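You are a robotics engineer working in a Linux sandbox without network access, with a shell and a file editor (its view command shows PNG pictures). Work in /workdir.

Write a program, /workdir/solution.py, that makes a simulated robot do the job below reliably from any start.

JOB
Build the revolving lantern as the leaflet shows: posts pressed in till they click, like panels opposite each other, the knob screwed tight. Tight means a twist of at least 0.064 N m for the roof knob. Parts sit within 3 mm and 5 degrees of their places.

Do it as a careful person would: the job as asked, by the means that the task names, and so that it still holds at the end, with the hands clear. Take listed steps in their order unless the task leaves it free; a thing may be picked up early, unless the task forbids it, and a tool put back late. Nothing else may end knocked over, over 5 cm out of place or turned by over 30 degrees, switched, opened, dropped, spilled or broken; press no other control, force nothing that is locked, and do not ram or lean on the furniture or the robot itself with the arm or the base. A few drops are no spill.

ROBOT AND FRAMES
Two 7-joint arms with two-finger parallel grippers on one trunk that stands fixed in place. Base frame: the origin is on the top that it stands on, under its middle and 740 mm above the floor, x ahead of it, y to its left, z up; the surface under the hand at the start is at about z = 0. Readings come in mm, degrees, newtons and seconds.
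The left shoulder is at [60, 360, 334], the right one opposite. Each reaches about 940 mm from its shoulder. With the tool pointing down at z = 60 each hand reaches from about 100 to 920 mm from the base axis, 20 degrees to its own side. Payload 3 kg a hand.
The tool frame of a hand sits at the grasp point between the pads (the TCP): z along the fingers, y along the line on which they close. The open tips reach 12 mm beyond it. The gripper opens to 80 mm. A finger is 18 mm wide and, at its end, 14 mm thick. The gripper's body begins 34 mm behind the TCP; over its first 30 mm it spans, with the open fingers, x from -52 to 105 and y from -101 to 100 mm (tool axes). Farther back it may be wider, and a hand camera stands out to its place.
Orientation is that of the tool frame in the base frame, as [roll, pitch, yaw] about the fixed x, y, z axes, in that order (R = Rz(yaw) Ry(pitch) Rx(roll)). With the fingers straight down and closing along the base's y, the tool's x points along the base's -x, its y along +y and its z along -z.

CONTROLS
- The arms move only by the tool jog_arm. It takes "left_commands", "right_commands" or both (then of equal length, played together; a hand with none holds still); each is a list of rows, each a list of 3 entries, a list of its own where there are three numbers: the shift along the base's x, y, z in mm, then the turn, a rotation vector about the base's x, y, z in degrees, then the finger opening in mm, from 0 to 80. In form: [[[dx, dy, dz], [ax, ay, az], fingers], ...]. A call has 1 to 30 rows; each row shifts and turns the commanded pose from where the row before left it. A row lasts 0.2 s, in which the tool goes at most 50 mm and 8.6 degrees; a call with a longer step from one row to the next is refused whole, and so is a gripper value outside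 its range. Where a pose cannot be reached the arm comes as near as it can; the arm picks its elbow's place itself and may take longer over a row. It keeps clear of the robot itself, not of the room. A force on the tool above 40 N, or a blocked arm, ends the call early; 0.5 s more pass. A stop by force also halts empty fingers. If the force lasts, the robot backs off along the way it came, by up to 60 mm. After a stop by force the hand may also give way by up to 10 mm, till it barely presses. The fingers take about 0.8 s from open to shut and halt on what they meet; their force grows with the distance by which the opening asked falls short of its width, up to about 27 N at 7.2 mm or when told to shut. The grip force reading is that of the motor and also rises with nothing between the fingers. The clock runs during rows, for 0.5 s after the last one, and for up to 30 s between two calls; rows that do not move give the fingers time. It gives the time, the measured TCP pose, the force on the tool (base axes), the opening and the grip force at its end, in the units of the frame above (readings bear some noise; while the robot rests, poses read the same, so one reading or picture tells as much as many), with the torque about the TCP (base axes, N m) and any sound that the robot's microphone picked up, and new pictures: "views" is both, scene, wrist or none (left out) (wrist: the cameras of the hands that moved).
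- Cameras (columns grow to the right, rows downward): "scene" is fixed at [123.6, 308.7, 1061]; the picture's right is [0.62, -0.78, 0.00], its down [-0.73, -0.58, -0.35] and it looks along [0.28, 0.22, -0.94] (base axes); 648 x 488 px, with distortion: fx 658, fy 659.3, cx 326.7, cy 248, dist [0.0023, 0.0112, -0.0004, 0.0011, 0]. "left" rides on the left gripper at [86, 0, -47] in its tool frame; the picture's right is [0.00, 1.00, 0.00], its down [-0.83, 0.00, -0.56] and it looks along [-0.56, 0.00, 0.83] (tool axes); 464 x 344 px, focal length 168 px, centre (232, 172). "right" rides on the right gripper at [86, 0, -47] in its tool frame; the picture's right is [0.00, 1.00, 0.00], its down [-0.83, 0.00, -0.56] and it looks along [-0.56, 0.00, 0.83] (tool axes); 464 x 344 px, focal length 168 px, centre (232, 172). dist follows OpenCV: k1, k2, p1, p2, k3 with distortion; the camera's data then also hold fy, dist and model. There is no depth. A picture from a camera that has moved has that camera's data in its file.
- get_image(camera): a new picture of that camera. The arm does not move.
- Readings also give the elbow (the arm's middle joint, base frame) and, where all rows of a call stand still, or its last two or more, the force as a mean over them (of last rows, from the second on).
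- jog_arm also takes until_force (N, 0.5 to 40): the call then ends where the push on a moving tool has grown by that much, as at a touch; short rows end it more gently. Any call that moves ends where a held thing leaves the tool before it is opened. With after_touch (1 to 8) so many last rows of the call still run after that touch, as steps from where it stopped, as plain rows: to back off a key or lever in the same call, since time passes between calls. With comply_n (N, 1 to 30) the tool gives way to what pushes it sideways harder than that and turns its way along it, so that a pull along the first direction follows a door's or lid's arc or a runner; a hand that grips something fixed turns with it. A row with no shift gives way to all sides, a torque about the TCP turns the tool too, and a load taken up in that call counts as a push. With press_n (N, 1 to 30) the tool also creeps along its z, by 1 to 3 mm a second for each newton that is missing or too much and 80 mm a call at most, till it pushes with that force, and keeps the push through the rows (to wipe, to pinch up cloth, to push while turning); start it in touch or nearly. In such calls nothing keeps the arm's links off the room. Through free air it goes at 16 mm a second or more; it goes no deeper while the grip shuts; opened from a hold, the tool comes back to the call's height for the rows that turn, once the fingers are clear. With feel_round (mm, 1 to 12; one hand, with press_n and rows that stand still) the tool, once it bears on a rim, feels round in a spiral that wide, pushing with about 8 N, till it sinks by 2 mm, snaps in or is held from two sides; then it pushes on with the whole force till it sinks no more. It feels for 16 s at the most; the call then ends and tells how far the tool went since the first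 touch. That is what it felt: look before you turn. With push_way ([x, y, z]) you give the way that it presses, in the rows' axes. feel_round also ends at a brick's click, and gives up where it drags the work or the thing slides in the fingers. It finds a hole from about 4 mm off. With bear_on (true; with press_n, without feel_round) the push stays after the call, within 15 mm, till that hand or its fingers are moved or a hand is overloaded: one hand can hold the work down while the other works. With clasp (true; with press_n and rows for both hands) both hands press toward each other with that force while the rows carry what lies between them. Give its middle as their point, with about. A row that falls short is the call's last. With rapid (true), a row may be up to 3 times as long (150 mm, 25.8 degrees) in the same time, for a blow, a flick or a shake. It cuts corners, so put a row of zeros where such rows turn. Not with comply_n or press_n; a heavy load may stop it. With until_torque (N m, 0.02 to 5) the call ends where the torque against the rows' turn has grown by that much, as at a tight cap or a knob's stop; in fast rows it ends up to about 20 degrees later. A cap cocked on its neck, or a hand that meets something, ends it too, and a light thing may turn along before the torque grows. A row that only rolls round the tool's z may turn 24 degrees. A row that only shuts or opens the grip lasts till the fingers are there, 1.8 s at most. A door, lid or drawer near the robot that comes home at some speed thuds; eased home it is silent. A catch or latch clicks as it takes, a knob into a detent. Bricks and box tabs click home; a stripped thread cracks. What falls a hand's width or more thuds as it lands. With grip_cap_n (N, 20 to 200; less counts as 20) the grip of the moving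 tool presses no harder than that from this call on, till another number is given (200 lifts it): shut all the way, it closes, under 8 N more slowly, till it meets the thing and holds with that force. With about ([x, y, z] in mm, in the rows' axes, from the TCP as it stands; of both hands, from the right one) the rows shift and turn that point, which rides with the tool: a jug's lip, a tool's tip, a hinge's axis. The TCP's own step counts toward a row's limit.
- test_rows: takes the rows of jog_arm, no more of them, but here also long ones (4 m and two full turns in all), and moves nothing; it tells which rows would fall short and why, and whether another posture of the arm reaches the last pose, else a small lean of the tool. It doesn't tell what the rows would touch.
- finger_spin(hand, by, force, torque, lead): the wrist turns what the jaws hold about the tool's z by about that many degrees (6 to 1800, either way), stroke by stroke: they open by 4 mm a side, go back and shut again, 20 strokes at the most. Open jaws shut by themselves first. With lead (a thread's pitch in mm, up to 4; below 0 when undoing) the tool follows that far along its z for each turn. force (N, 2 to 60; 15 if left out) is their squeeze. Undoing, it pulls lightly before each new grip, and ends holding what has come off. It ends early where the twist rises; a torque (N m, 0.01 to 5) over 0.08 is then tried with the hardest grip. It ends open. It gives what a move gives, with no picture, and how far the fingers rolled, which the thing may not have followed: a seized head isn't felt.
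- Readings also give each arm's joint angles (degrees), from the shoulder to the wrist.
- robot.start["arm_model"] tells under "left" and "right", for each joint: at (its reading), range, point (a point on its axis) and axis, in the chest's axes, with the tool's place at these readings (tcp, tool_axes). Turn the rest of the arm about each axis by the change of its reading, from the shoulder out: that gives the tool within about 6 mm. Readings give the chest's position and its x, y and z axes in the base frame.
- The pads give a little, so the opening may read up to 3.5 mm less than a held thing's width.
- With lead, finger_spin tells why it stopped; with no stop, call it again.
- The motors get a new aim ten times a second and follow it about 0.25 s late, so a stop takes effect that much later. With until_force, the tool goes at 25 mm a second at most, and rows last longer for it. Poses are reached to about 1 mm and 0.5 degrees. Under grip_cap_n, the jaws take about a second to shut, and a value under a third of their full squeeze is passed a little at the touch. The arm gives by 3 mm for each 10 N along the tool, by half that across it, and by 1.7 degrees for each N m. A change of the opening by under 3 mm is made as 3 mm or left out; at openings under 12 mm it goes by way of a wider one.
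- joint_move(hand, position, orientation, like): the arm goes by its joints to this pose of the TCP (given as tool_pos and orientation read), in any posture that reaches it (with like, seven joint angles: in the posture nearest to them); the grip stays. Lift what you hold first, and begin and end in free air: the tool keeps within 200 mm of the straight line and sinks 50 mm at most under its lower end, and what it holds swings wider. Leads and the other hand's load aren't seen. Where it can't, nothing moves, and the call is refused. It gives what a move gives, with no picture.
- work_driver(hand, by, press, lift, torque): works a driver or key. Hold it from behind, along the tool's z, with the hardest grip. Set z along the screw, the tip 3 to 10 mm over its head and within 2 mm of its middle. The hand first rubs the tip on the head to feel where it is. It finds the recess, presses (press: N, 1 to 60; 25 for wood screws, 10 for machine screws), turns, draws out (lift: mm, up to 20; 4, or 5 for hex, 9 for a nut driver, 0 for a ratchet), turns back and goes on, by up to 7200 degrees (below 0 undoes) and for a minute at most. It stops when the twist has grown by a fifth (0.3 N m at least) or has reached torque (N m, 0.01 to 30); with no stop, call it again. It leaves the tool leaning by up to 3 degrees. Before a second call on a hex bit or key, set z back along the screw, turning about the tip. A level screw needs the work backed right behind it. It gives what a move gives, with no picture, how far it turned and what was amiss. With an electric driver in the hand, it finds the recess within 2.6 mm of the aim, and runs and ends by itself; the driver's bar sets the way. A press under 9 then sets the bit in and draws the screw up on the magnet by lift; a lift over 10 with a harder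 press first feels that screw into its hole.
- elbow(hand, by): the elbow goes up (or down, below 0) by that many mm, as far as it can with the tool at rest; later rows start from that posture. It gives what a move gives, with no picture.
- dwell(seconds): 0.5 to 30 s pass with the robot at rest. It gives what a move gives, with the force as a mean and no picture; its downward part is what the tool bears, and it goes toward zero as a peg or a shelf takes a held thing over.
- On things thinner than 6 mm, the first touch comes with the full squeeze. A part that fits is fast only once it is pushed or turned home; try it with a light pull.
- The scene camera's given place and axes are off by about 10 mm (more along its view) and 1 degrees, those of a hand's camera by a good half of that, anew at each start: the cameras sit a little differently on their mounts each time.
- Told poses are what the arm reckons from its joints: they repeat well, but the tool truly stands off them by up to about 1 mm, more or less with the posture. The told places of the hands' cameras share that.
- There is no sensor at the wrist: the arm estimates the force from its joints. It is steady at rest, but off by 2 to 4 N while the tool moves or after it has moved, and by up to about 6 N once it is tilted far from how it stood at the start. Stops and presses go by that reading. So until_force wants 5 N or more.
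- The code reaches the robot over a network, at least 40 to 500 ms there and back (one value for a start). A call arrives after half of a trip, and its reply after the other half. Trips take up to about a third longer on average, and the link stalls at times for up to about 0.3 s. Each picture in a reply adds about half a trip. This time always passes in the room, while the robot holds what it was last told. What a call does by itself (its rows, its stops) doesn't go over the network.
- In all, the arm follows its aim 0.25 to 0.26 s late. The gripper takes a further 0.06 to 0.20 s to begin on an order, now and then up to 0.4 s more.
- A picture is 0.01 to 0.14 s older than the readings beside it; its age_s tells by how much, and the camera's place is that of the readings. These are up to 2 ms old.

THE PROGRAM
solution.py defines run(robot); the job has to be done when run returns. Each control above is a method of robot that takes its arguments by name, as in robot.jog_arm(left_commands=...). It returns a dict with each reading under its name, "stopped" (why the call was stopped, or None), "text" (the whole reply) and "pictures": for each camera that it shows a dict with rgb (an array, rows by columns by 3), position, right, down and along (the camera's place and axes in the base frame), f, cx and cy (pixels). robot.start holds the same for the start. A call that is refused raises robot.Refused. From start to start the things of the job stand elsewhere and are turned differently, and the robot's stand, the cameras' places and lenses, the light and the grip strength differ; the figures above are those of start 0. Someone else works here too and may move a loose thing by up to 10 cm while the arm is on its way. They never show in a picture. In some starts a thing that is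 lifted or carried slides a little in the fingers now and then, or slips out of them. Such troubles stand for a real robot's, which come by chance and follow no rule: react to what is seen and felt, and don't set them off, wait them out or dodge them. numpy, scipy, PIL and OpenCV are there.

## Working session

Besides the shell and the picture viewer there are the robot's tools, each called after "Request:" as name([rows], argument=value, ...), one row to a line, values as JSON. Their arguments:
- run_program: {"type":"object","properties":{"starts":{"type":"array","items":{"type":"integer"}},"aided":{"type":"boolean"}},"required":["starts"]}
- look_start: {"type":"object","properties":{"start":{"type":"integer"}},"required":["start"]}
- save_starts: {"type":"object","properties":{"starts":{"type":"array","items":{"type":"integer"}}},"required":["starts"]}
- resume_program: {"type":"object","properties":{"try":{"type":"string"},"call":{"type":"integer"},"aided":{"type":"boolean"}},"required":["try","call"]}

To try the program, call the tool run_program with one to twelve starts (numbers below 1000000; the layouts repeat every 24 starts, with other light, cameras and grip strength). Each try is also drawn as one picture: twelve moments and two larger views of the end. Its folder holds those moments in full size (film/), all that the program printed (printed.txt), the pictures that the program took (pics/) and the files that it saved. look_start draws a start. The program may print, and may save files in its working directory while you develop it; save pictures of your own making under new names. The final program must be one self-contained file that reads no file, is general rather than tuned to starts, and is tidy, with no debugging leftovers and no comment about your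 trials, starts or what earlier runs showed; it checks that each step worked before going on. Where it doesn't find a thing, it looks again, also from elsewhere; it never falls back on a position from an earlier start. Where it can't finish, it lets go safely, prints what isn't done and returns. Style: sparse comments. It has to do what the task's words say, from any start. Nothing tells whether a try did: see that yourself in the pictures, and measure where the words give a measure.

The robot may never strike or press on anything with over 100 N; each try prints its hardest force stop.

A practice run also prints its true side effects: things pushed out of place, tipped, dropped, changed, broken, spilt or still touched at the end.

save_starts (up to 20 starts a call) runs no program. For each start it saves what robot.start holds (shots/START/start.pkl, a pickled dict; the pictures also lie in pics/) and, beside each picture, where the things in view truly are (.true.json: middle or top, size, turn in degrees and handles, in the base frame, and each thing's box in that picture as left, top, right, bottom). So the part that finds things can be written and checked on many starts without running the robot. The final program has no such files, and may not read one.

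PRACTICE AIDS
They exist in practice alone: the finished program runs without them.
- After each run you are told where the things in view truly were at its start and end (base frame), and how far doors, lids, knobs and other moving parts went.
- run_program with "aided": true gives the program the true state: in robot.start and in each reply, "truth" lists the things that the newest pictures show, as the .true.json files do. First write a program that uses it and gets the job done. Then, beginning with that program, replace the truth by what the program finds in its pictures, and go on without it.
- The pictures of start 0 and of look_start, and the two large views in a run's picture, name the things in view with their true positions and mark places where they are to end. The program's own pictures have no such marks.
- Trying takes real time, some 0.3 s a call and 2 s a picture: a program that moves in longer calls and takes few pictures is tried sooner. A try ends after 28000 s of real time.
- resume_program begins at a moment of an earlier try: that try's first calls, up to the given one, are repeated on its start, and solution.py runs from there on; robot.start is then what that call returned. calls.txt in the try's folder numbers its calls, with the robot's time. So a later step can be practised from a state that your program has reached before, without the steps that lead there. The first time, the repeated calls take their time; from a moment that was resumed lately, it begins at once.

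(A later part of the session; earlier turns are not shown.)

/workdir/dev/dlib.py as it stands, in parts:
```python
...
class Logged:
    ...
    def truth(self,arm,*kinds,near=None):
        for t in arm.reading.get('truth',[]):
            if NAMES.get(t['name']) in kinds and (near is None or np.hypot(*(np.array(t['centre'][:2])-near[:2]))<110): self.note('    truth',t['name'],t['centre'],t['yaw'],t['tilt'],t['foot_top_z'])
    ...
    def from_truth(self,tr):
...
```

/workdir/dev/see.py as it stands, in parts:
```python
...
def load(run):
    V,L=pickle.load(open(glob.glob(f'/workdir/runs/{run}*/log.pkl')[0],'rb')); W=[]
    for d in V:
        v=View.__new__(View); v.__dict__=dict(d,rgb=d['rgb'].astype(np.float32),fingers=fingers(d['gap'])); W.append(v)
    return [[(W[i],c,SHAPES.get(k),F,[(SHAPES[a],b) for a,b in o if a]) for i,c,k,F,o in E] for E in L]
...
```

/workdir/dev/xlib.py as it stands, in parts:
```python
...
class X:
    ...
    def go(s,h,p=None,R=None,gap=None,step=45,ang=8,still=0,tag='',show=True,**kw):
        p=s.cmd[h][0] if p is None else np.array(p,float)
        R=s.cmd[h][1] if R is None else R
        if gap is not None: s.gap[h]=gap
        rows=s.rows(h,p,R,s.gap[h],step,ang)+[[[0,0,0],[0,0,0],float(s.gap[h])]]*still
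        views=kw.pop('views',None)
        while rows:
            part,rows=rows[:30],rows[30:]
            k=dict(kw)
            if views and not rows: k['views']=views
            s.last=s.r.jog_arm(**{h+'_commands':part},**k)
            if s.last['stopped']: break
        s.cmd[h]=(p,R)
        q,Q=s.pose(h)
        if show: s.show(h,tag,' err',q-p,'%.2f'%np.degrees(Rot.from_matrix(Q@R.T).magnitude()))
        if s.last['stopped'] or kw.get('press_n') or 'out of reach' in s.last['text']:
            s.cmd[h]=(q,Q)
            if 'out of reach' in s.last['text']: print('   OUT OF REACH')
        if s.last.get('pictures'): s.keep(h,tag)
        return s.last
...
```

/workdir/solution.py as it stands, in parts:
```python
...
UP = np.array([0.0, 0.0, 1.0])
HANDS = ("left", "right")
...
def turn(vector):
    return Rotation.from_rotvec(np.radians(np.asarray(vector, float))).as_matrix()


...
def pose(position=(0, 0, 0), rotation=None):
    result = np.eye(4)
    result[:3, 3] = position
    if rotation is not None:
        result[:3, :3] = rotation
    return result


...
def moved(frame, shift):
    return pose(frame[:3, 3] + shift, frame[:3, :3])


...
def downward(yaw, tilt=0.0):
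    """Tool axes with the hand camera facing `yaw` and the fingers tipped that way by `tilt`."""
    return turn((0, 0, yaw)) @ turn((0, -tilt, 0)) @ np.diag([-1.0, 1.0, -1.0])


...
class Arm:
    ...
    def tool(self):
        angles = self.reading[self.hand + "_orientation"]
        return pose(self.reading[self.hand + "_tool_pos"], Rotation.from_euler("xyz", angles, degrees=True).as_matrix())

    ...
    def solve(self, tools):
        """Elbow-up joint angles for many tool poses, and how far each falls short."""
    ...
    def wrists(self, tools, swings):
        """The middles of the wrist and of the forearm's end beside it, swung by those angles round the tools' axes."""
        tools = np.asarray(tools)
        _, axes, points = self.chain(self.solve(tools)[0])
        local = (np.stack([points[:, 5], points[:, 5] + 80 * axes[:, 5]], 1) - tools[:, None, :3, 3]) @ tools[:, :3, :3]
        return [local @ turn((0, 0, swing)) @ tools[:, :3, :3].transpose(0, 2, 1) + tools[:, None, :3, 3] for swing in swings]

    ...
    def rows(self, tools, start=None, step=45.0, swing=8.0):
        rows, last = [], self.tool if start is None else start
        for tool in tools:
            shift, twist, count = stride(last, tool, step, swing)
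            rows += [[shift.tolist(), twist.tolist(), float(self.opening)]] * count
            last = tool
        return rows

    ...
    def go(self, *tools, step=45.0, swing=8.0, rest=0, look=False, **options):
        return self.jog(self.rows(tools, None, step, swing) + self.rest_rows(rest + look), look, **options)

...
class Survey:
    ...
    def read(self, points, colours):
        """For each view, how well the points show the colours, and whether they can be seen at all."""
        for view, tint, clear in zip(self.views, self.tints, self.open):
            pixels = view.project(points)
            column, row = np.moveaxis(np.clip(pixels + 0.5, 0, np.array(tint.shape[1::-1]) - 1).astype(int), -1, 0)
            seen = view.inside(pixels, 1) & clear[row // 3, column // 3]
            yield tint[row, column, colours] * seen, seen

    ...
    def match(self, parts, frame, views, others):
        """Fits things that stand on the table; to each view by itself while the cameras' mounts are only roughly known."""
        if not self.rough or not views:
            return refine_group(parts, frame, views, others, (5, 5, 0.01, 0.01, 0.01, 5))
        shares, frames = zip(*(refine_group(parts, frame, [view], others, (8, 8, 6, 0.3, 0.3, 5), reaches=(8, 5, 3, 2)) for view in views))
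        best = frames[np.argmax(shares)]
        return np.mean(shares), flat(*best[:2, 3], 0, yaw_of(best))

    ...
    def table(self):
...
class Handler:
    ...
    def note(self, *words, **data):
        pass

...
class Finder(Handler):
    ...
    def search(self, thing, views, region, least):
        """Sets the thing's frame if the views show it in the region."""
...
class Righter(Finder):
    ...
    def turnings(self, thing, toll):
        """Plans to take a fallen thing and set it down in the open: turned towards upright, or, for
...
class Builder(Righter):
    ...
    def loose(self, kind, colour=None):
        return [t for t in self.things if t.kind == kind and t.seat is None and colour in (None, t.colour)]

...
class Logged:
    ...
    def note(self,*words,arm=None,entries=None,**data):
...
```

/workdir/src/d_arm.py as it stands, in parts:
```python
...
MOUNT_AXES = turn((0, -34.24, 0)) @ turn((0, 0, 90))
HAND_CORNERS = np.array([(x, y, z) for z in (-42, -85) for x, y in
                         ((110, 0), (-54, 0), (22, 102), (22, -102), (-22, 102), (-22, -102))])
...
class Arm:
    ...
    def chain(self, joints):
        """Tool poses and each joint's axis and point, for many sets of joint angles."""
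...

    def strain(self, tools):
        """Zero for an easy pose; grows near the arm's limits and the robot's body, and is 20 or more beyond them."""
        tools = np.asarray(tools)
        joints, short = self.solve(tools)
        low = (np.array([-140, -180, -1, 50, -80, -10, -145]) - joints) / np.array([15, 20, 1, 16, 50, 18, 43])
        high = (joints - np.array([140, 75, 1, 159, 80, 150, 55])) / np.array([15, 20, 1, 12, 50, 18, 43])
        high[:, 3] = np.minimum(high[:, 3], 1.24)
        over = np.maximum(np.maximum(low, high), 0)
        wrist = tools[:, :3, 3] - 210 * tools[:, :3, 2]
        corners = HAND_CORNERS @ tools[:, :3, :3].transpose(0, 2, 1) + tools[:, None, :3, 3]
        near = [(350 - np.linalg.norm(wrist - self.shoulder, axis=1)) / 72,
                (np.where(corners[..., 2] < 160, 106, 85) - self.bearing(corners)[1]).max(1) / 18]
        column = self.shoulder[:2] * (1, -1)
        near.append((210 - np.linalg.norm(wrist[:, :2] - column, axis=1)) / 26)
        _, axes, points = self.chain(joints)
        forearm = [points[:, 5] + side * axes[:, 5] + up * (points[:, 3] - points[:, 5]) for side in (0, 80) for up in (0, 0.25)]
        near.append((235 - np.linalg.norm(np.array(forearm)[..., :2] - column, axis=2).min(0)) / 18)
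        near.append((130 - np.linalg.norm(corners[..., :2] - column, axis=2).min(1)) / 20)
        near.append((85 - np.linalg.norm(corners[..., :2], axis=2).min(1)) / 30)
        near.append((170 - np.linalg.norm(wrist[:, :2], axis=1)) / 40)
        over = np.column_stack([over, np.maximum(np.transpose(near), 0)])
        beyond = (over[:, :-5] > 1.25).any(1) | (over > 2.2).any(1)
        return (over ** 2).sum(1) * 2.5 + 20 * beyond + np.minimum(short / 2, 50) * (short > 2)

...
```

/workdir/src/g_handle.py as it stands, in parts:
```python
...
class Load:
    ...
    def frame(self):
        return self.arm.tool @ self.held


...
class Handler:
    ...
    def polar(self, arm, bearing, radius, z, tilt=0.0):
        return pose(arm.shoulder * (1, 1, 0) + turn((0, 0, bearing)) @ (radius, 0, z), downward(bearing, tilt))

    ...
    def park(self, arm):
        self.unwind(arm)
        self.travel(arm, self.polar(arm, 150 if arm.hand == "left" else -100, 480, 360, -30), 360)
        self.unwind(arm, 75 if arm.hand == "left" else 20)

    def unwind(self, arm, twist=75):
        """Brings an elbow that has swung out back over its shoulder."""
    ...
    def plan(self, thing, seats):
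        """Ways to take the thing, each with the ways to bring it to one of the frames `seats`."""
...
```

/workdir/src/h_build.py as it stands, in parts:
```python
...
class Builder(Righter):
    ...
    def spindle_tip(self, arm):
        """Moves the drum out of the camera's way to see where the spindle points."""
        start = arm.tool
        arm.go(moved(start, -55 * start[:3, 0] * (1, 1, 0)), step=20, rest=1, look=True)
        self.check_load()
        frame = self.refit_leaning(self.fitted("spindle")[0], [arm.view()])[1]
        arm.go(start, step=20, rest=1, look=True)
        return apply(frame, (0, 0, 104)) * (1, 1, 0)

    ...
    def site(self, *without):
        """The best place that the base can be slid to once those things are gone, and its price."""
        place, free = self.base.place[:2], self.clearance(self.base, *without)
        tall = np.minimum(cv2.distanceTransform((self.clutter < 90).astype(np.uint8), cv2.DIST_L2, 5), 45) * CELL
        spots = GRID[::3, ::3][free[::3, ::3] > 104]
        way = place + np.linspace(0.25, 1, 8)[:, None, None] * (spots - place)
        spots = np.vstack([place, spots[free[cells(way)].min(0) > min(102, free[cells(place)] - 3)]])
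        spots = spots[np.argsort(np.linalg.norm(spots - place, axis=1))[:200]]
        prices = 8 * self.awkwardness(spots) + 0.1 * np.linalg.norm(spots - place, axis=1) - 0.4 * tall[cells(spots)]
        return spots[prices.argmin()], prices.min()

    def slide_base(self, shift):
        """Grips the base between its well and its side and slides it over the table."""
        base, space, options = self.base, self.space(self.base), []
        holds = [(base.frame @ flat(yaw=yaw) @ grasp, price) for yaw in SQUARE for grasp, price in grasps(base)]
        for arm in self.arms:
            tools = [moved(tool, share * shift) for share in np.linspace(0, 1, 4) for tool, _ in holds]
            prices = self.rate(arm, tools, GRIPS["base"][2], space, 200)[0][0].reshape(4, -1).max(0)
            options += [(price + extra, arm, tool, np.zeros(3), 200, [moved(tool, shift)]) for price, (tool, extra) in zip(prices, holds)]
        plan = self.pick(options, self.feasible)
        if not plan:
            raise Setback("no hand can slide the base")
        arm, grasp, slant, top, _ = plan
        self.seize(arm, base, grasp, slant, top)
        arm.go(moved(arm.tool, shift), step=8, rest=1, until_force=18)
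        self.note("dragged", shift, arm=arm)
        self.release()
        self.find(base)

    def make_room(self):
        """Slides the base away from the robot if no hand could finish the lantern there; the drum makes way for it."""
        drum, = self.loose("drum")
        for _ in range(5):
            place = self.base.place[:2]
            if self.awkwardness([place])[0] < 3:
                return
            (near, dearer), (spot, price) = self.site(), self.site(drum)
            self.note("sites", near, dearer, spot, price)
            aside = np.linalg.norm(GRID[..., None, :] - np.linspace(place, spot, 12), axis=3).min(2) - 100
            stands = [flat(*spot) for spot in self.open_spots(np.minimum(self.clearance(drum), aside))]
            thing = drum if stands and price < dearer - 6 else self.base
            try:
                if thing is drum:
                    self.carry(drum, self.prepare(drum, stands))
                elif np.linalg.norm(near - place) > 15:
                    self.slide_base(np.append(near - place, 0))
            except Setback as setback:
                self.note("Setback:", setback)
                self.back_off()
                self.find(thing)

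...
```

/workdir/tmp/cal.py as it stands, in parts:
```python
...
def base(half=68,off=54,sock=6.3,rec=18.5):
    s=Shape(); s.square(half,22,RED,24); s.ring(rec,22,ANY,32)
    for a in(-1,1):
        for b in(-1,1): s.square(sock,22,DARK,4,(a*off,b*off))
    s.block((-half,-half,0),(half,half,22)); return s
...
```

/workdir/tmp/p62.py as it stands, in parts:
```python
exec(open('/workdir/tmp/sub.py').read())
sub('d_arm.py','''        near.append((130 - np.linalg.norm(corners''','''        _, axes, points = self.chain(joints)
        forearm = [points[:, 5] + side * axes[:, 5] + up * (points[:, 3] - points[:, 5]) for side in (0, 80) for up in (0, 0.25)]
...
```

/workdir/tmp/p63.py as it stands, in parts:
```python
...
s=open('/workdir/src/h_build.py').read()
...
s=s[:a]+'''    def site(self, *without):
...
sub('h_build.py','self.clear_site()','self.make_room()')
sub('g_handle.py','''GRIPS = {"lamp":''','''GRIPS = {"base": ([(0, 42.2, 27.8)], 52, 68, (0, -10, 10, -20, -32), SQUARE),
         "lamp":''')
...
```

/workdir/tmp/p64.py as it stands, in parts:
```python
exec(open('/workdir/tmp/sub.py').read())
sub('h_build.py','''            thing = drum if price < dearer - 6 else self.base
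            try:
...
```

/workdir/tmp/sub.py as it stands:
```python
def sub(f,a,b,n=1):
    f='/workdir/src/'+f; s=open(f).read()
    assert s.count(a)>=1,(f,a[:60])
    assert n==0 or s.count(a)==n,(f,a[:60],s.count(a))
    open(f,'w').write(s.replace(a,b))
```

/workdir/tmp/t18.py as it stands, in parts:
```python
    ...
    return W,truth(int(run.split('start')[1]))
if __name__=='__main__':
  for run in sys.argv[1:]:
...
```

```bash
cd /workdir && cut -c1-150 runs/065*/printed.txt | sed 's/  */ /g'
```

```text
0 [-25. -2.] [-25. -2.5 0.3] [ 0.6 -0.9 0.7] 49.4 [([268.0, 104.0, 11.0], 0)]
1 [49. -5.] [49.7 -4.8 3.3] [ 0.4 1.2 -2.8] 49.4 [([317.0, 99.0, 15.0], 0)]
2 [-9. 27.] [-9.7 27.3 9.2] [-0.2 -0.4 -1.3] 49.4 [([308.0, 126.0, 20.0], 0)]
0 [ 9. -28.] [ 2.2 -6.2 0. ] [ 1.5 -0.7 0.6] 49.8 row 2 (right hand): the force on the tool changed by as much as [([310.0, 120.0, 11.0], 0)]
1 [-26. 8.] [-25.9 8.2 3.5] [-0.5 1. -3.3] 49.4 [([284.0, 129.0, 14.0], 0)]
2 [-13. -11.] [-12.8 -11.9 8.4] [-0.3 0.6 -2. ] 49.4 [([271.0, 117.0, 19.0], 1)]
0 [ 34. -33.] [ 33.1 -32.6 1.3] [ 0. -1.1 0.4] 49.8 [([304.0, 85.0, 12.0], 0)]
1 [-32. 35.] [-31.5 35.9 2.2] [ 0. 0.5 -2.8] 49.4 [([273.0, 120.0, 13.0], 0)]
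2 [ -3. -22.] [ -3.6 -21.6 9.1] [-1.2 0.2 -3.3] 49.8 [([269.0, 99.0, 20.0], 0)]
0 [49. 12.] [49.9 11.8 1.8] [-0.2 -0.9 1. ] 49.8 [([318.0, 111.0, 13.0], 0)]
1 [-24. -30.] [-23.5 -30. 3.1] [-0.1 -0.6 -2.9] 49.4 [([294.0, 81.0, 14.0], 0)]
2 [-25. 19.] [-24.9 19.4 8.8] [ 0.2 -0.9 -3.2] 49.4 [([269.0, 101.0, 20.0], 0)]
0 [12. 27.] [11.9 27.8 -0.3] [ 0.2 -1.8 1.2] 49.4 [([281.0, 128.0, 11.0], 0)]
1 [ 18. -46.] [ 18.1 -47. 4.3] [-2.2 1.1 -3.8] 49.8 [([299.0, 81.0, 15.0], 0)]
2 [-14. 48.] [-13.6 47.6 9.8] [ 0.8 -0.9 -2.4] 49.8 [([286.0, 129.0, 21.0], 0)]
0 [-16. -17.] [-15.4 -16.8 0.3] [0.2 1.6 4.2] 49.8 [([269.0, 113.0, 11.0], 0)]
1 [40. 12.] [40.1 11.2 3.1] [-0.2 1.1 -2.3] 49.4 [([309.0, 124.0, 14.0], 0)]
2 [-37. -4.] [-37.2 -3.6 9.2] [ 0.5 -0.3 -3.7] 49.4 [([272.0, 121.0, 20.0], 0)]
0 [28. 10.] [10.4 3.6 -0.2] [ 1. 0. -0.5] 49.8 row 3 (right hand): the force on the tool changed by as much as [([282.0, 124.0, 11.0], 0)]
1 [9. 7.] [8. 6.7 3.3] [ 0.2 0.6 -2.8] 49.4 [([291.0, 131.0, 14.0], 0)]
2 [ 2. -50.] [ 2.7 -49.3 10.4] [-1.1 0.9 -2.1] 49.8 [([293.0, 81.0, 21.0], 0)]
0 [-4. 49.] [-0.7 10.6 -0.1] [-1.4 1.8 0.4] 49.8 row 3 (right hand): the force on the tool changed by as much as [([292.0, 92.0, 11.0], 0)]
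1 [-24. 17.] [-24.3 17.3 3.3] [ 1. 0.8 -2.2] 49.4 [([268.0, 108.0, 15.0], 0)]
2 [50. -5.] [49.9 -5.6 9.3] [-0.5 0.3 -1.9] 49.4 [([318.0, 103.0, 20.0], 0)]
0 [-0. -3.] [-0.4 -2.8 -0.3] [-1.4 2.5 3.1] 49.4 [([317.0, 100.0, 11.0], 0)]
1 [-28. -18.] [-27.7 -17.9 4.2] [-1.6 -0.1 -1.7] 49.8 [([289.0, 82.0, 15.0], 1)]
2 [-20. 18.] [-20.1 18. 8.5] [ 0.2 0.4 -3.6] 49.4 [([269.0, 100.0, 20.0], 0)]
0 [20. 31.] [19.8 30.4 0.5] [-0.8 -0.8 -0.4] 49.8 [([289.0, 131.0, 12.0], 0)]
1 [17. -3.] [17.1 -3.5 1.5] [-1.9 0.3 -4.2] 49.4 [([306.0, 127.0, 13.0], 0)]
2 [ 11. -26.] [ 11.4 -26.6 9.2] [-0.7 -1.8 -2.8] 49.4 [([318.0, 101.0, 20.0], 0)]
0 [-50. 3.] [-49.7 2.8 0.5] [0. 0. 0.1] 49.8 [([268.0, 104.0, 12.0], 0)]
1 [44. 19.] [43.5 19.7 4.2] [ 0.2 -0.1 -4. ] 49.8 [([312.0, 123.0, 16.0], 0)]
2 [-36. -35.] [-35.9 -35. 9.9] [-0.6 -0.5 -4. ] 49.8 [([276.0, 88.0, 21.0], 0)]
0 [22. -6.] [22.1 -6.5 0.2] [-1.1 -0.3 1.8] 49.4 [([297.0, 81.0, 11.0], 0)]
1 [-23. 8.] [-22.9 8.5 3.7] [-1.4 0.9 -1.7] 49.4 [([274.0, 90.0, 15.0], 0)]
2 [41. 3.] [41.3 4. 8.6] [-0.8 0.8 -2.3] 49.4 [([315.0, 94.0, 20.0], 0)]
0 [ 2. 18.] [ 1.9 18.1 -0.4] [0.7 0. 1.5] 49.4 [([317.0, 112.0, 11.0], 0)]
1 [-49. -11.] [-49. -11.3 2.3] [ 0.3 0. -3. ] 49.4 [([268.0, 102.0, 13.0], 0)]
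2 [ 1. 12.] [ 0.1 12.2 9.7] [ 0.1 0.5 -2.8] 49.8 [([268.0, 113.0, 21.0], 0)]
0 [48. 3.] [14.6 0.4 -0.5] [0.6 1. 0.4] 49.8 row 3 (right hand): the force on the tool passed its limit at 40 [([283.0, 113.0, 11.0], 0)]
1 [ -5. -27.] [ -4.3 -25.9 3.5] [-2.3 0.7 -1.8] 49.4 [([278.0, 87.0, 11.0], 0)]
2 [30. -1.] [30.8 -1.4 10.6] [-0.8 1.8 -2.2] 49.8 [([309.0, 86.0, 22.0], 0)]
0 [-37. 6.] [-36.8 6.5 -0.1] [1.3 0.5 0.6] 49.8 [([272.0, 92.0, 11.0], 0)]
1 [20. 39.] [19.8 39.3 3.8] [ 0.3 -0.1 -2.4] 49.4 [([292.0, 132.0, 15.0], 0)]
2 [ 15. -47.] [ 13.5 -46.4 10.4] [-0.1 -0.4 -1.4] 49.8 [([305.0, 85.0, 21.0], 0)]
0 [-37. 20.] [-37.1 20. -0.2] [ 0. -1.4 4.2] 49.8 [([268.0, 105.0, 11.0], 0)]
1 [-0. -1.] [ 0.1 -0.1 3.4] [-0.6 -0.1 -2.9] 49.8 [([268.0, 105.0, 15.0], 0)]
2 [ 25. -24.] [ 24.7 -23.9 8.6] [-0.2 0.3 -1.9] 49.8 [([293.0, 81.0, 19.0], 1)]
```

```bash
cd /workdir && cat > tmp/p65.py <<'E'
exec(open('/workdir/tmp/sub.py').read())
sub('h_build.py','''        """Grips the base between its well and its side and slides it over the table."""''','''        """Grips the base between its well and its side and carries it just clear of the table."""''')
sub('h_build.py','''        arm.go(moved(arm.tool, shift), step=8, rest=1, until_force=18)
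        self.note("dragged", shift, arm=arm)
''','''        start = arm.tool
        arm.go(moved(start, 5 * UP), step=3)
        arm.go(moved(start, shift + 5 * UP), step=8, rest=1, until_force=12)
        self.note("dragged", shift, arm=arm)
        arm.go(moved(arm.tool, (start[2, 3] - arm.tool[2, 3]) * UP), step=2.5, until_force=6)
''')
sub('h_build.py','slide_base','shift_base',0)
sub('h_build.py','no hand can slide the base','no hand can move the base')
sub('h_build.py','"""Slides the base away','"""Moves the base away')
sub('h_build.py','can be slid to','can be shifted to')
E
python3 tmp/p65.py; ./mk e9; cat > tmp/t32.py <<'E'
import pickle,sys,glob,json,re
exec(open('/workdir/solution.py').read())
# forearm clearance of the right arm's past grasps
st=pickle.load(open('shots/3/start.pkl','rb'))
class R: start=st
a=Arm(R,'right'); rows=[]
for f in sorted(glob.glob('runs/0[4-6]*/notes.txt')):
    L=open(f).read().split('\n'); last=None; left=None
    for l in L:
        m=re.match(r'posture left \S+ \[\s*(\S+?)\.',l)
        if m: left=int(m[1])
        m=re.match(r'== right \S+ tilt (\S+) yaw (\S+)',l)
        if m: last=float(m[1]),float(m[2])
        m=re.match(r'down .*\] r t\d+ \[(.*?)\]',l)
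        if m and last:
            p=np.array(m[1].split(),float)
            if p[1]>200:
                T=pose(p,downward(last[1]+180,-last[0])); j,s=a.solve([T])
                if s[0]>5: T=pose(p,downward(last[1]+180,last[0]))
                W=a.wrists([T],(0,))[0][0]; d=W[1,:2]-(60,360)
                rows.append((round(np.linalg.norm(d)),round(np.degrees(np.arctan2(d[1],d[0]))),round(W[1,2]),round(np.linalg.norm(W[0,:2]-(60,360))),left,last,p.round().tolist(),f[5:16]))
rows.sort()
for r in rows[:26]: print(r)
print(len(rows))
E
python3 tmp/t32.py
```

```text
(83, -47, 304, 151, -92, (12.0, -30.0), [241.0, 359.0, 108.0], '046_start7/')
(83, -46, 303, 151, -94, (12.0, -30.0), [242.0, 360.0, 108.0], '061_start55')
(84, -47, 304, 151, -95, (12.0, -30.0), [241.0, 358.0, 109.0], '050_start7/')
(87, -27, 222, 163, -98, (12.0, -40.0), [260.0, 371.0, 23.0], '044_start17')
(94, -54, 299, 156, -92, (12.0, -19.0), [240.0, 353.0, 108.0], '050_start3/')
(95, -55, 299, 156, -95, (12.0, -19.0), [239.0, 352.0, 107.0], '040_start3/')
(103, -21, 301, 181, -91, (12.0, -27.0), [287.0, 379.0, 108.0], '060_start53')
(105, -21, 219, 185, -99, (0.0, -11.0), [258.0, 387.0, 12.0], '044_start14')
(105, -21, 221, 185, -95, (0.0, -11.0), [258.0, 387.0, 14.0], '046_start14')
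(112, -54, 299, 173, -93, (12.0, -20.0), [251.0, 336.0, 108.0], '050_start2/')
(112, -28, 230, 191, -100, (0.0, -130.0), [260.0, 371.0, 23.0], '060_start65')
(113, -59, 300, 170, -92, (12.0, -21.0), [243.0, 332.0, 108.0], '044_start16')
(113, -58, 301, 170, -92, (12.0, -21.0), [243.0, 332.0, 109.0], '040_start40')
(116, -77, 196, 138, -101, (22.0, -17.0), [219.0, 326.0, 15.0], '040_start46')
(117, -78, 197, 139, -99, (22.0, -17.0), [219.0, 325.0, 16.0], '048_start22')
(121, -91, 243, 146, -97, (24.0, -80.0), [157.0, 234.0, 26.0], '048_start18')
(132, -54, 202, 192, -95, (10.0, 12.0), [257.0, 344.0, 15.0], '050_start15')
(133, -39, 287, 207, -92, (12.0, -127.0), [283.0, 379.0, 108.0], '046_start5/')
(135, -27, 322, 215, -97, (0.0, -0.0), [284.0, 359.0, 115.0], '050_start7/')
(136, -27, 321, 215, -94, (0.0, -0.0), [283.0, 359.0, 114.0], '046_start7/')
(137, -28, 321, 216, -95, (0.0, 1.0), [283.0, 355.0, 114.0], '040_start3/')
(137, -28, 321, 216, -94, (0.0, 1.0), [283.0, 355.0, 114.0], '050_start3/')
(137, -12, 244, 206, -102, (24.0, -40.0), [242.0, 411.0, 24.0], '046_start23')
(137, -12, 245, 206, -102, (24.0, -40.0), [241.0, 411.0, 25.0], '044_start23')
(140, -63, 288, 191, -91, (12.0, 19.0), [244.0, 333.0, 108.0], '060_start64')
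(148, -23, 230, 228, -101, (0.0, 60.0), [300.0, 360.0, 23.0], '050_start1/')
184
```

```bash
cd /workdir && python3 - <<'E'
s=open('tmp/t32.py').read()
s=s.replace("T=pose(p,downward(last[1]+180,-last[0])); j,s=a.solve([T])\n                if s[0]>5: T=pose(p,downward(last[1]+180,last[0]))",
"C=[pose(p,downward(last[1]+180,k*last[0])) for k in (1,-1)]; j,s=a.solve(C); far=[np.linalg.norm((c[:3,3]-210*c[:3,2])[:2]-(60,360))-500*(q>5) for c,q in zip(C,s)]; T=C[int(np.argmax(far))]")
s=s.replace("rows[:26]","rows[:30]")
open('tmp/t32.py','w').write(s)
E
python3 tmp/t32.py
```

```text
(105, -21, 219, 185, -99, (0.0, -11.0), [258.0, 387.0, 12.0], '044_start14')
(105, -21, 221, 185, -95, (0.0, -11.0), [258.0, 387.0, 14.0], '046_start14')
(112, -28, 230, 191, -100, (0.0, -130.0), [260.0, 371.0, 23.0], '060_start65')
(128, -32, 326, 206, -92, (12.0, -30.0), [241.0, 359.0, 108.0], '046_start7/')
(129, -32, 326, 207, -95, (12.0, -30.0), [241.0, 358.0, 109.0], '050_start7/')
(129, -31, 326, 207, -94, (12.0, -30.0), [242.0, 360.0, 108.0], '061_start55')
(130, -31, 328, 208, -95, (12.0, -19.0), [239.0, 352.0, 107.0], '040_start3/')
(131, -30, 329, 209, -92, (12.0, -19.0), [240.0, 353.0, 108.0], '050_start3/')
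(133, -39, 287, 207, -92, (12.0, -127.0), [283.0, 379.0, 108.0], '046_start5/')
(135, -28, 335, 214, -91, (12.0, 19.0), [244.0, 333.0, 108.0], '060_start64')
(135, -27, 322, 215, -97, (0.0, -0.0), [284.0, 359.0, 115.0], '050_start7/')
(135, -25, 238, 213, -98, (12.0, -40.0), [260.0, 371.0, 23.0], '044_start17')
(136, -53, 237, 210, -88, (10.0, 1.0), [216.0, 295.0, 14.0], '044_start19')
(136, -27, 321, 215, -94, (0.0, -0.0), [283.0, 359.0, 114.0], '046_start7/')
(137, -28, 321, 216, -95, (0.0, 1.0), [283.0, 355.0, 114.0], '040_start3/')
(137, -28, 321, 216, -94, (0.0, 1.0), [283.0, 355.0, 114.0], '050_start3/')
(137, -24, 239, 217, -95, (10.0, 12.0), [257.0, 344.0, 15.0], '050_start15')
(137, -12, 244, 206, -102, (24.0, -40.0), [242.0, 411.0, 24.0], '046_start23')
(137, -12, 245, 206, -102, (24.0, -40.0), [241.0, 411.0, 25.0], '044_start23')
(142, -37, 329, 220, -92, (12.0, -21.0), [243.0, 332.0, 108.0], '044_start16')
(142, -37, 330, 220, -92, (12.0, -21.0), [243.0, 332.0, 109.0], '040_start40')
(144, -32, 247, 219, -101, (22.0, -17.0), [219.0, 326.0, 15.0], '040_start46')
(145, -32, 248, 219, -99, (22.0, -17.0), [219.0, 325.0, 16.0], '048_start22')
(146, -33, 329, 224, -93, (12.0, -20.0), [251.0, 336.0, 108.0], '050_start2/')
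(148, -23, 230, 228, -101, (0.0, 60.0), [300.0, 360.0, 23.0], '050_start1/')
(148, -21, 182, 228, -93, (22.0, -102.0), [320.0, 427.0, 17.0], '050_start3/')
(149, -22, 179, 228, -92, (22.0, -103.0), [321.0, 427.0, 15.0], '040_start3/')
(150, -35, 321, 228, -92, (0.0, -1.0), [286.0, 332.0, 114.0], '044_start16')
(151, -37, 221, 228, -95, (0.0, 1.0), [285.0, 329.0, 14.0], '060_start67')
(151, -35, 321, 228, -92, (0.0, -1.0), [287.0, 333.0, 114.0], '040_start40')
184
```

```bash
cd /workdir && cat > tmp/p66.py <<'E'
exec(open('/workdir/tmp/sub.py').read())
sub('d_arm.py','''        _, axes, points = self.chain(joints)
        forearm = [points[:, 5] + side * axes[:, 5] + up * (points[:, 3] - points[:, 5]) for side in (0, 80) for up in (0, 0.25)]
        near.append((235 - np.linalg.norm(np.array(forearm)[..., :2] - column, axis=2).min(0)) / 18)
''','''        near.append((140 - self.passing(joints)) / 17)
''')
sub('d_arm.py','''    def strain(self, tools):''','''    def passing(self, joints):
        """How near the forearm comes to the axes of the parked arm's column and shoulder."""
        _, axes, points = self.chain(joints)
        forearm = [points[:, 5] + side * axes[:, 5] + up * (points[:, 3] - points[:, 5]) for side in (0, 80) for up in (0, 0.25)]
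        offset, across = forearm - self.shoulder * (1, -1, 1), turn((0, 0, PARKING[HANDS[self.hand == "left"]]))[:, 1]
        shoulder = offset - np.clip(offset @ across, -75, 75)[..., None] * across
        return np.minimum(np.linalg.norm(shoulder, axis=2), np.linalg.norm(offset[..., :2], axis=2)).min(0)

    def strain(self, tools):''')
sub('d_arm.py','''HAND_CORNERS =''','''PARKING = {"left": 150, "right": -100}
HAND_CORNERS =''')
sub('g_handle.py','''self.polar(arm, 150 if arm.hand == "left" else -100, 480''','''self.polar(arm, PARKING[arm.hand], 480''')
sub('g_handle.py','''self.unwind(arm, 75 if arm.hand == "left" else 20)''','''self.unwind(arm, 20)''')
E
python3 tmp/p66.py; ./mk e9; cat > tmp/t33.py <<'E'
import pickle,sys,glob,json,re
from multiprocessing import Pool
def job(a):
    src,k=a; G={}; exec(open(src).read(),G)
    st=pickle.load(open('shots/%d/start.pkl'%k,'rb'))
    class R: start=st
    d=G['Dev'](R); d.note=lambda *a,**k:None
    tr=pickle.load(open(sorted(f for f in glob.glob('runs/0[4-6]*/truth.pkl') if int(re.search(r'start(\d+)',f)[1])%24==k and len([t for t in pickle.load(open(f,'rb')) if 'knob' in t['name'] or 'lamp' in t['name']])>1)[-1],'rb'))
    d.from_truth(tr); out=[]
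    flat=G['flat']
    for kind,z in (('lamp',14),('spindle',20)):
        t=d.loose(kind)[0]; P=d.plan(t,[d.base.frame@flat(z=z)])
        out.append('%s '%kind+' '.join('%s%.1f'%(h[0],min([p[0] for p in P if p[1].hand==h]+[99])) for h in ('left','right')))
        d.things.remove(t)
    t=d.loose('knob')[0]; P=d.turnings(t,16); out.append('knob '+' '.join('%s%.1f'%(h[0],min([p[0] for p in P if p[1].hand==h]+[99])) for h in ('left','right')))
    return ' '.join(out)
def safe(a):
    try: return job(a)
    except Exception as e: return repr(e)[:60]
if __name__=='__main__':
    with Pool(4) as p:
        A=p.map(safe,[('tmp/old9.py',k) for k in range(24)]); B=p.map(safe,[('solution.py',k) for k in range(24)])
    for k in range(24): print(k,A[k],'|',B[k])
E
cat tmp/src_060/[a-h]_*.py dev/dlib.py dev/e9.py > tmp/old9.py; nproc; timeout 550 python3 tmp/t33.py
```

```text
2
0 lamp l1.9 r99.0 spindle l3.5 r99.0 knob l20.9 r99.0 | lamp l1.9 r99.0 spindle l3.5 r99.0 knob l20.9 r99.0
1 lamp l9.0 r2.0 spindle l15.4 r3.5 knob l18.9 r18.2 | lamp l9.0 r2.0 spindle l15.4 r3.5 knob l18.9 r18.2
2 lamp l6.1 r17.2 spindle l23.8 r5.0 knob l23.9 r24.9 | lamp l6.1 r99.0 spindle l23.8 r6.6 knob l23.9 r24.9
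3 lamp l11.0 r99.0 spindle l99.0 r6.3 knob l99.0 r99.0 | lamp l11.0 r99.0 spindle l99.0 r7.5 knob l99.0 r99.0
4 lamp l10.2 r6.9 spindle l11.6 r6.5 knob l20.4 r20.7 | lamp l10.2 r8.8 spindle l11.6 r6.5 knob l20.4 r20.7
5 lamp l9.2 r99.0 spindle l17.9 r3.3 knob l19.6 r30.6 | lamp l9.2 r99.0 spindle l17.9 r5.3 knob l19.6 r99.0
6 lamp l7.8 r5.7 spindle l12.8 r2.6 knob l1.5 r27.7 | lamp l7.8 r7.6 spindle l12.8 r2.6 knob l1.5 r33.7
7 lamp l1.5 r99.0 spindle l99.0 r6.9 knob l28.6 r99.0 | lamp l1.5 r99.0 spindle l99.0 r12.6 knob l28.6 r99.0
8 lamp l14.2 r99.0 spindle l10.1 r13.8 knob l17.1 r99.0 | lamp l14.2 r99.0 spindle l10.1 r14.0 knob l17.1 r99.0
9 lamp l0.5 r45.7 spindle l8.5 r2.1 knob l12.1 r23.0 | lamp l0.5 r99.0 spindle l8.5 r2.1 knob l12.1 r23.0
10 lamp l5.6 r3.6 spindle l16.0 r13.4 knob l19.2 r16.6 | lamp l5.6 r10.1 spindle l16.0 r14.9 knob l19.2 r16.6
11 lamp l2.5 r99.0 spindle l20.7 r4.5 knob l21.3 r23.1 | lamp l2.5 r99.0 spindle l20.7 r4.7 knob l21.3 r29.2
12 lamp l3.0 r99.0 spindle l6.8 r99.0 knob l1.6 r99.0 | lamp l3.0 r99.0 spindle l6.8 r99.0 knob l1.6 r99.0
13 lamp l10.8 r5.8 spindle l9.7 r3.1 knob l21.6 r26.4 | lamp l10.8 r5.8 spindle l9.7 r3.1 knob l21.6 r26.5
14 lamp l3.6 r99.0 spindle l7.4 r99.0 knob l9.4 r99.0 | lamp l3.6 r99.0 spindle l7.4 r99.0 knob l9.4 r99.0
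15 lamp l3.3 r99.0 spindle l9.2 r99.0 knob l18.0 r99.0 | lamp l3.3 r99.0 spindle l9.2 r99.0 knob l18.0 r99.0
16 lamp l9.2 r99.0 spindle l99.0 r5.0 knob l21.3 r23.0 | lamp l9.2 r99.0 spindle l99.0 r6.6 knob l21.3 r23.0
17 lamp l5.8 r2.7 spindle l11.6 r6.1 knob l18.2 r18.2 | lamp l5.8 r3.6 spindle l11.6 r6.1 knob l18.2 r18.2
18 lamp l8.5 r3.2 spindle l11.2 r2.5 knob l32.0 r33.0 | lamp l8.5 r3.6 spindle l11.2 r2.5 knob l32.0 r33.1
19 lamp l3.7 r99.0 spindle l8.1 r99.0 knob l21.8 r99.0 | lamp l3.7 r99.0 spindle l8.1 r99.0 knob l21.8 r99.0
20 lamp l13.5 r4.8 spindle l18.7 r6.6 knob l24.3 r50.4 | lamp l13.5 r11.1 spindle l18.7 r6.6 knob l24.3 r50.4
21 lamp l6.7 r4.6 spindle l9.5 r3.8 knob l28.6 r31.4 | lamp l6.7 r4.6 spindle l9.5 r3.8 knob l28.6 r31.4
22 lamp l6.4 r6.2 spindle l17.6 r13.3 knob l31.3 r32.0 | lamp l6.4 r6.2 spindle l17.6 r13.4 knob l31.3 r36.1
23 lamp l6.9 r3.4 spindle l8.1 r3.1 knob l6.8 r4.2 | lamp l6.9 r3.8 spindle l8.1 r3.1 knob l6.8 r4.2
```

```bash
cd /workdir && ./mk e9 && wc -l solution.py src/*.py && cat tmp/s.sh
```

```text
  2419 solution.py
    89 src/a_geom.py
   207 src/b_vision.py
   221 src/c_parts.py
   239 src/d_arm.py
    98 src/e_space.py
   318 src/f_find.py
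   448 src/g_handle.py
   216 src/g_look.py
   124 src/g_right.py
   386 src/h_build.py
    14 src/i_run.py
  4779 total
#!/bin/bash
for r in runs/$1*/; do echo "== $r $(grep -c '^shut' $r/notes.txt) grips; $(grep -c SLID $r/notes.txt) slid"; sed 's/ M\[[^]]*\]//; s/; the commanded pose.*//; s/  */ /g' $r/notes.txt | grep -E "^(HARD|dragged|LOST|Setback|Blocked|BUMP|MISS|JOINT|REROUTE|short|DONE|doubts|found|knob|FORCED|.*Failed:|.*Error| OFF)" | cut -c1-${2:-150}; done
```

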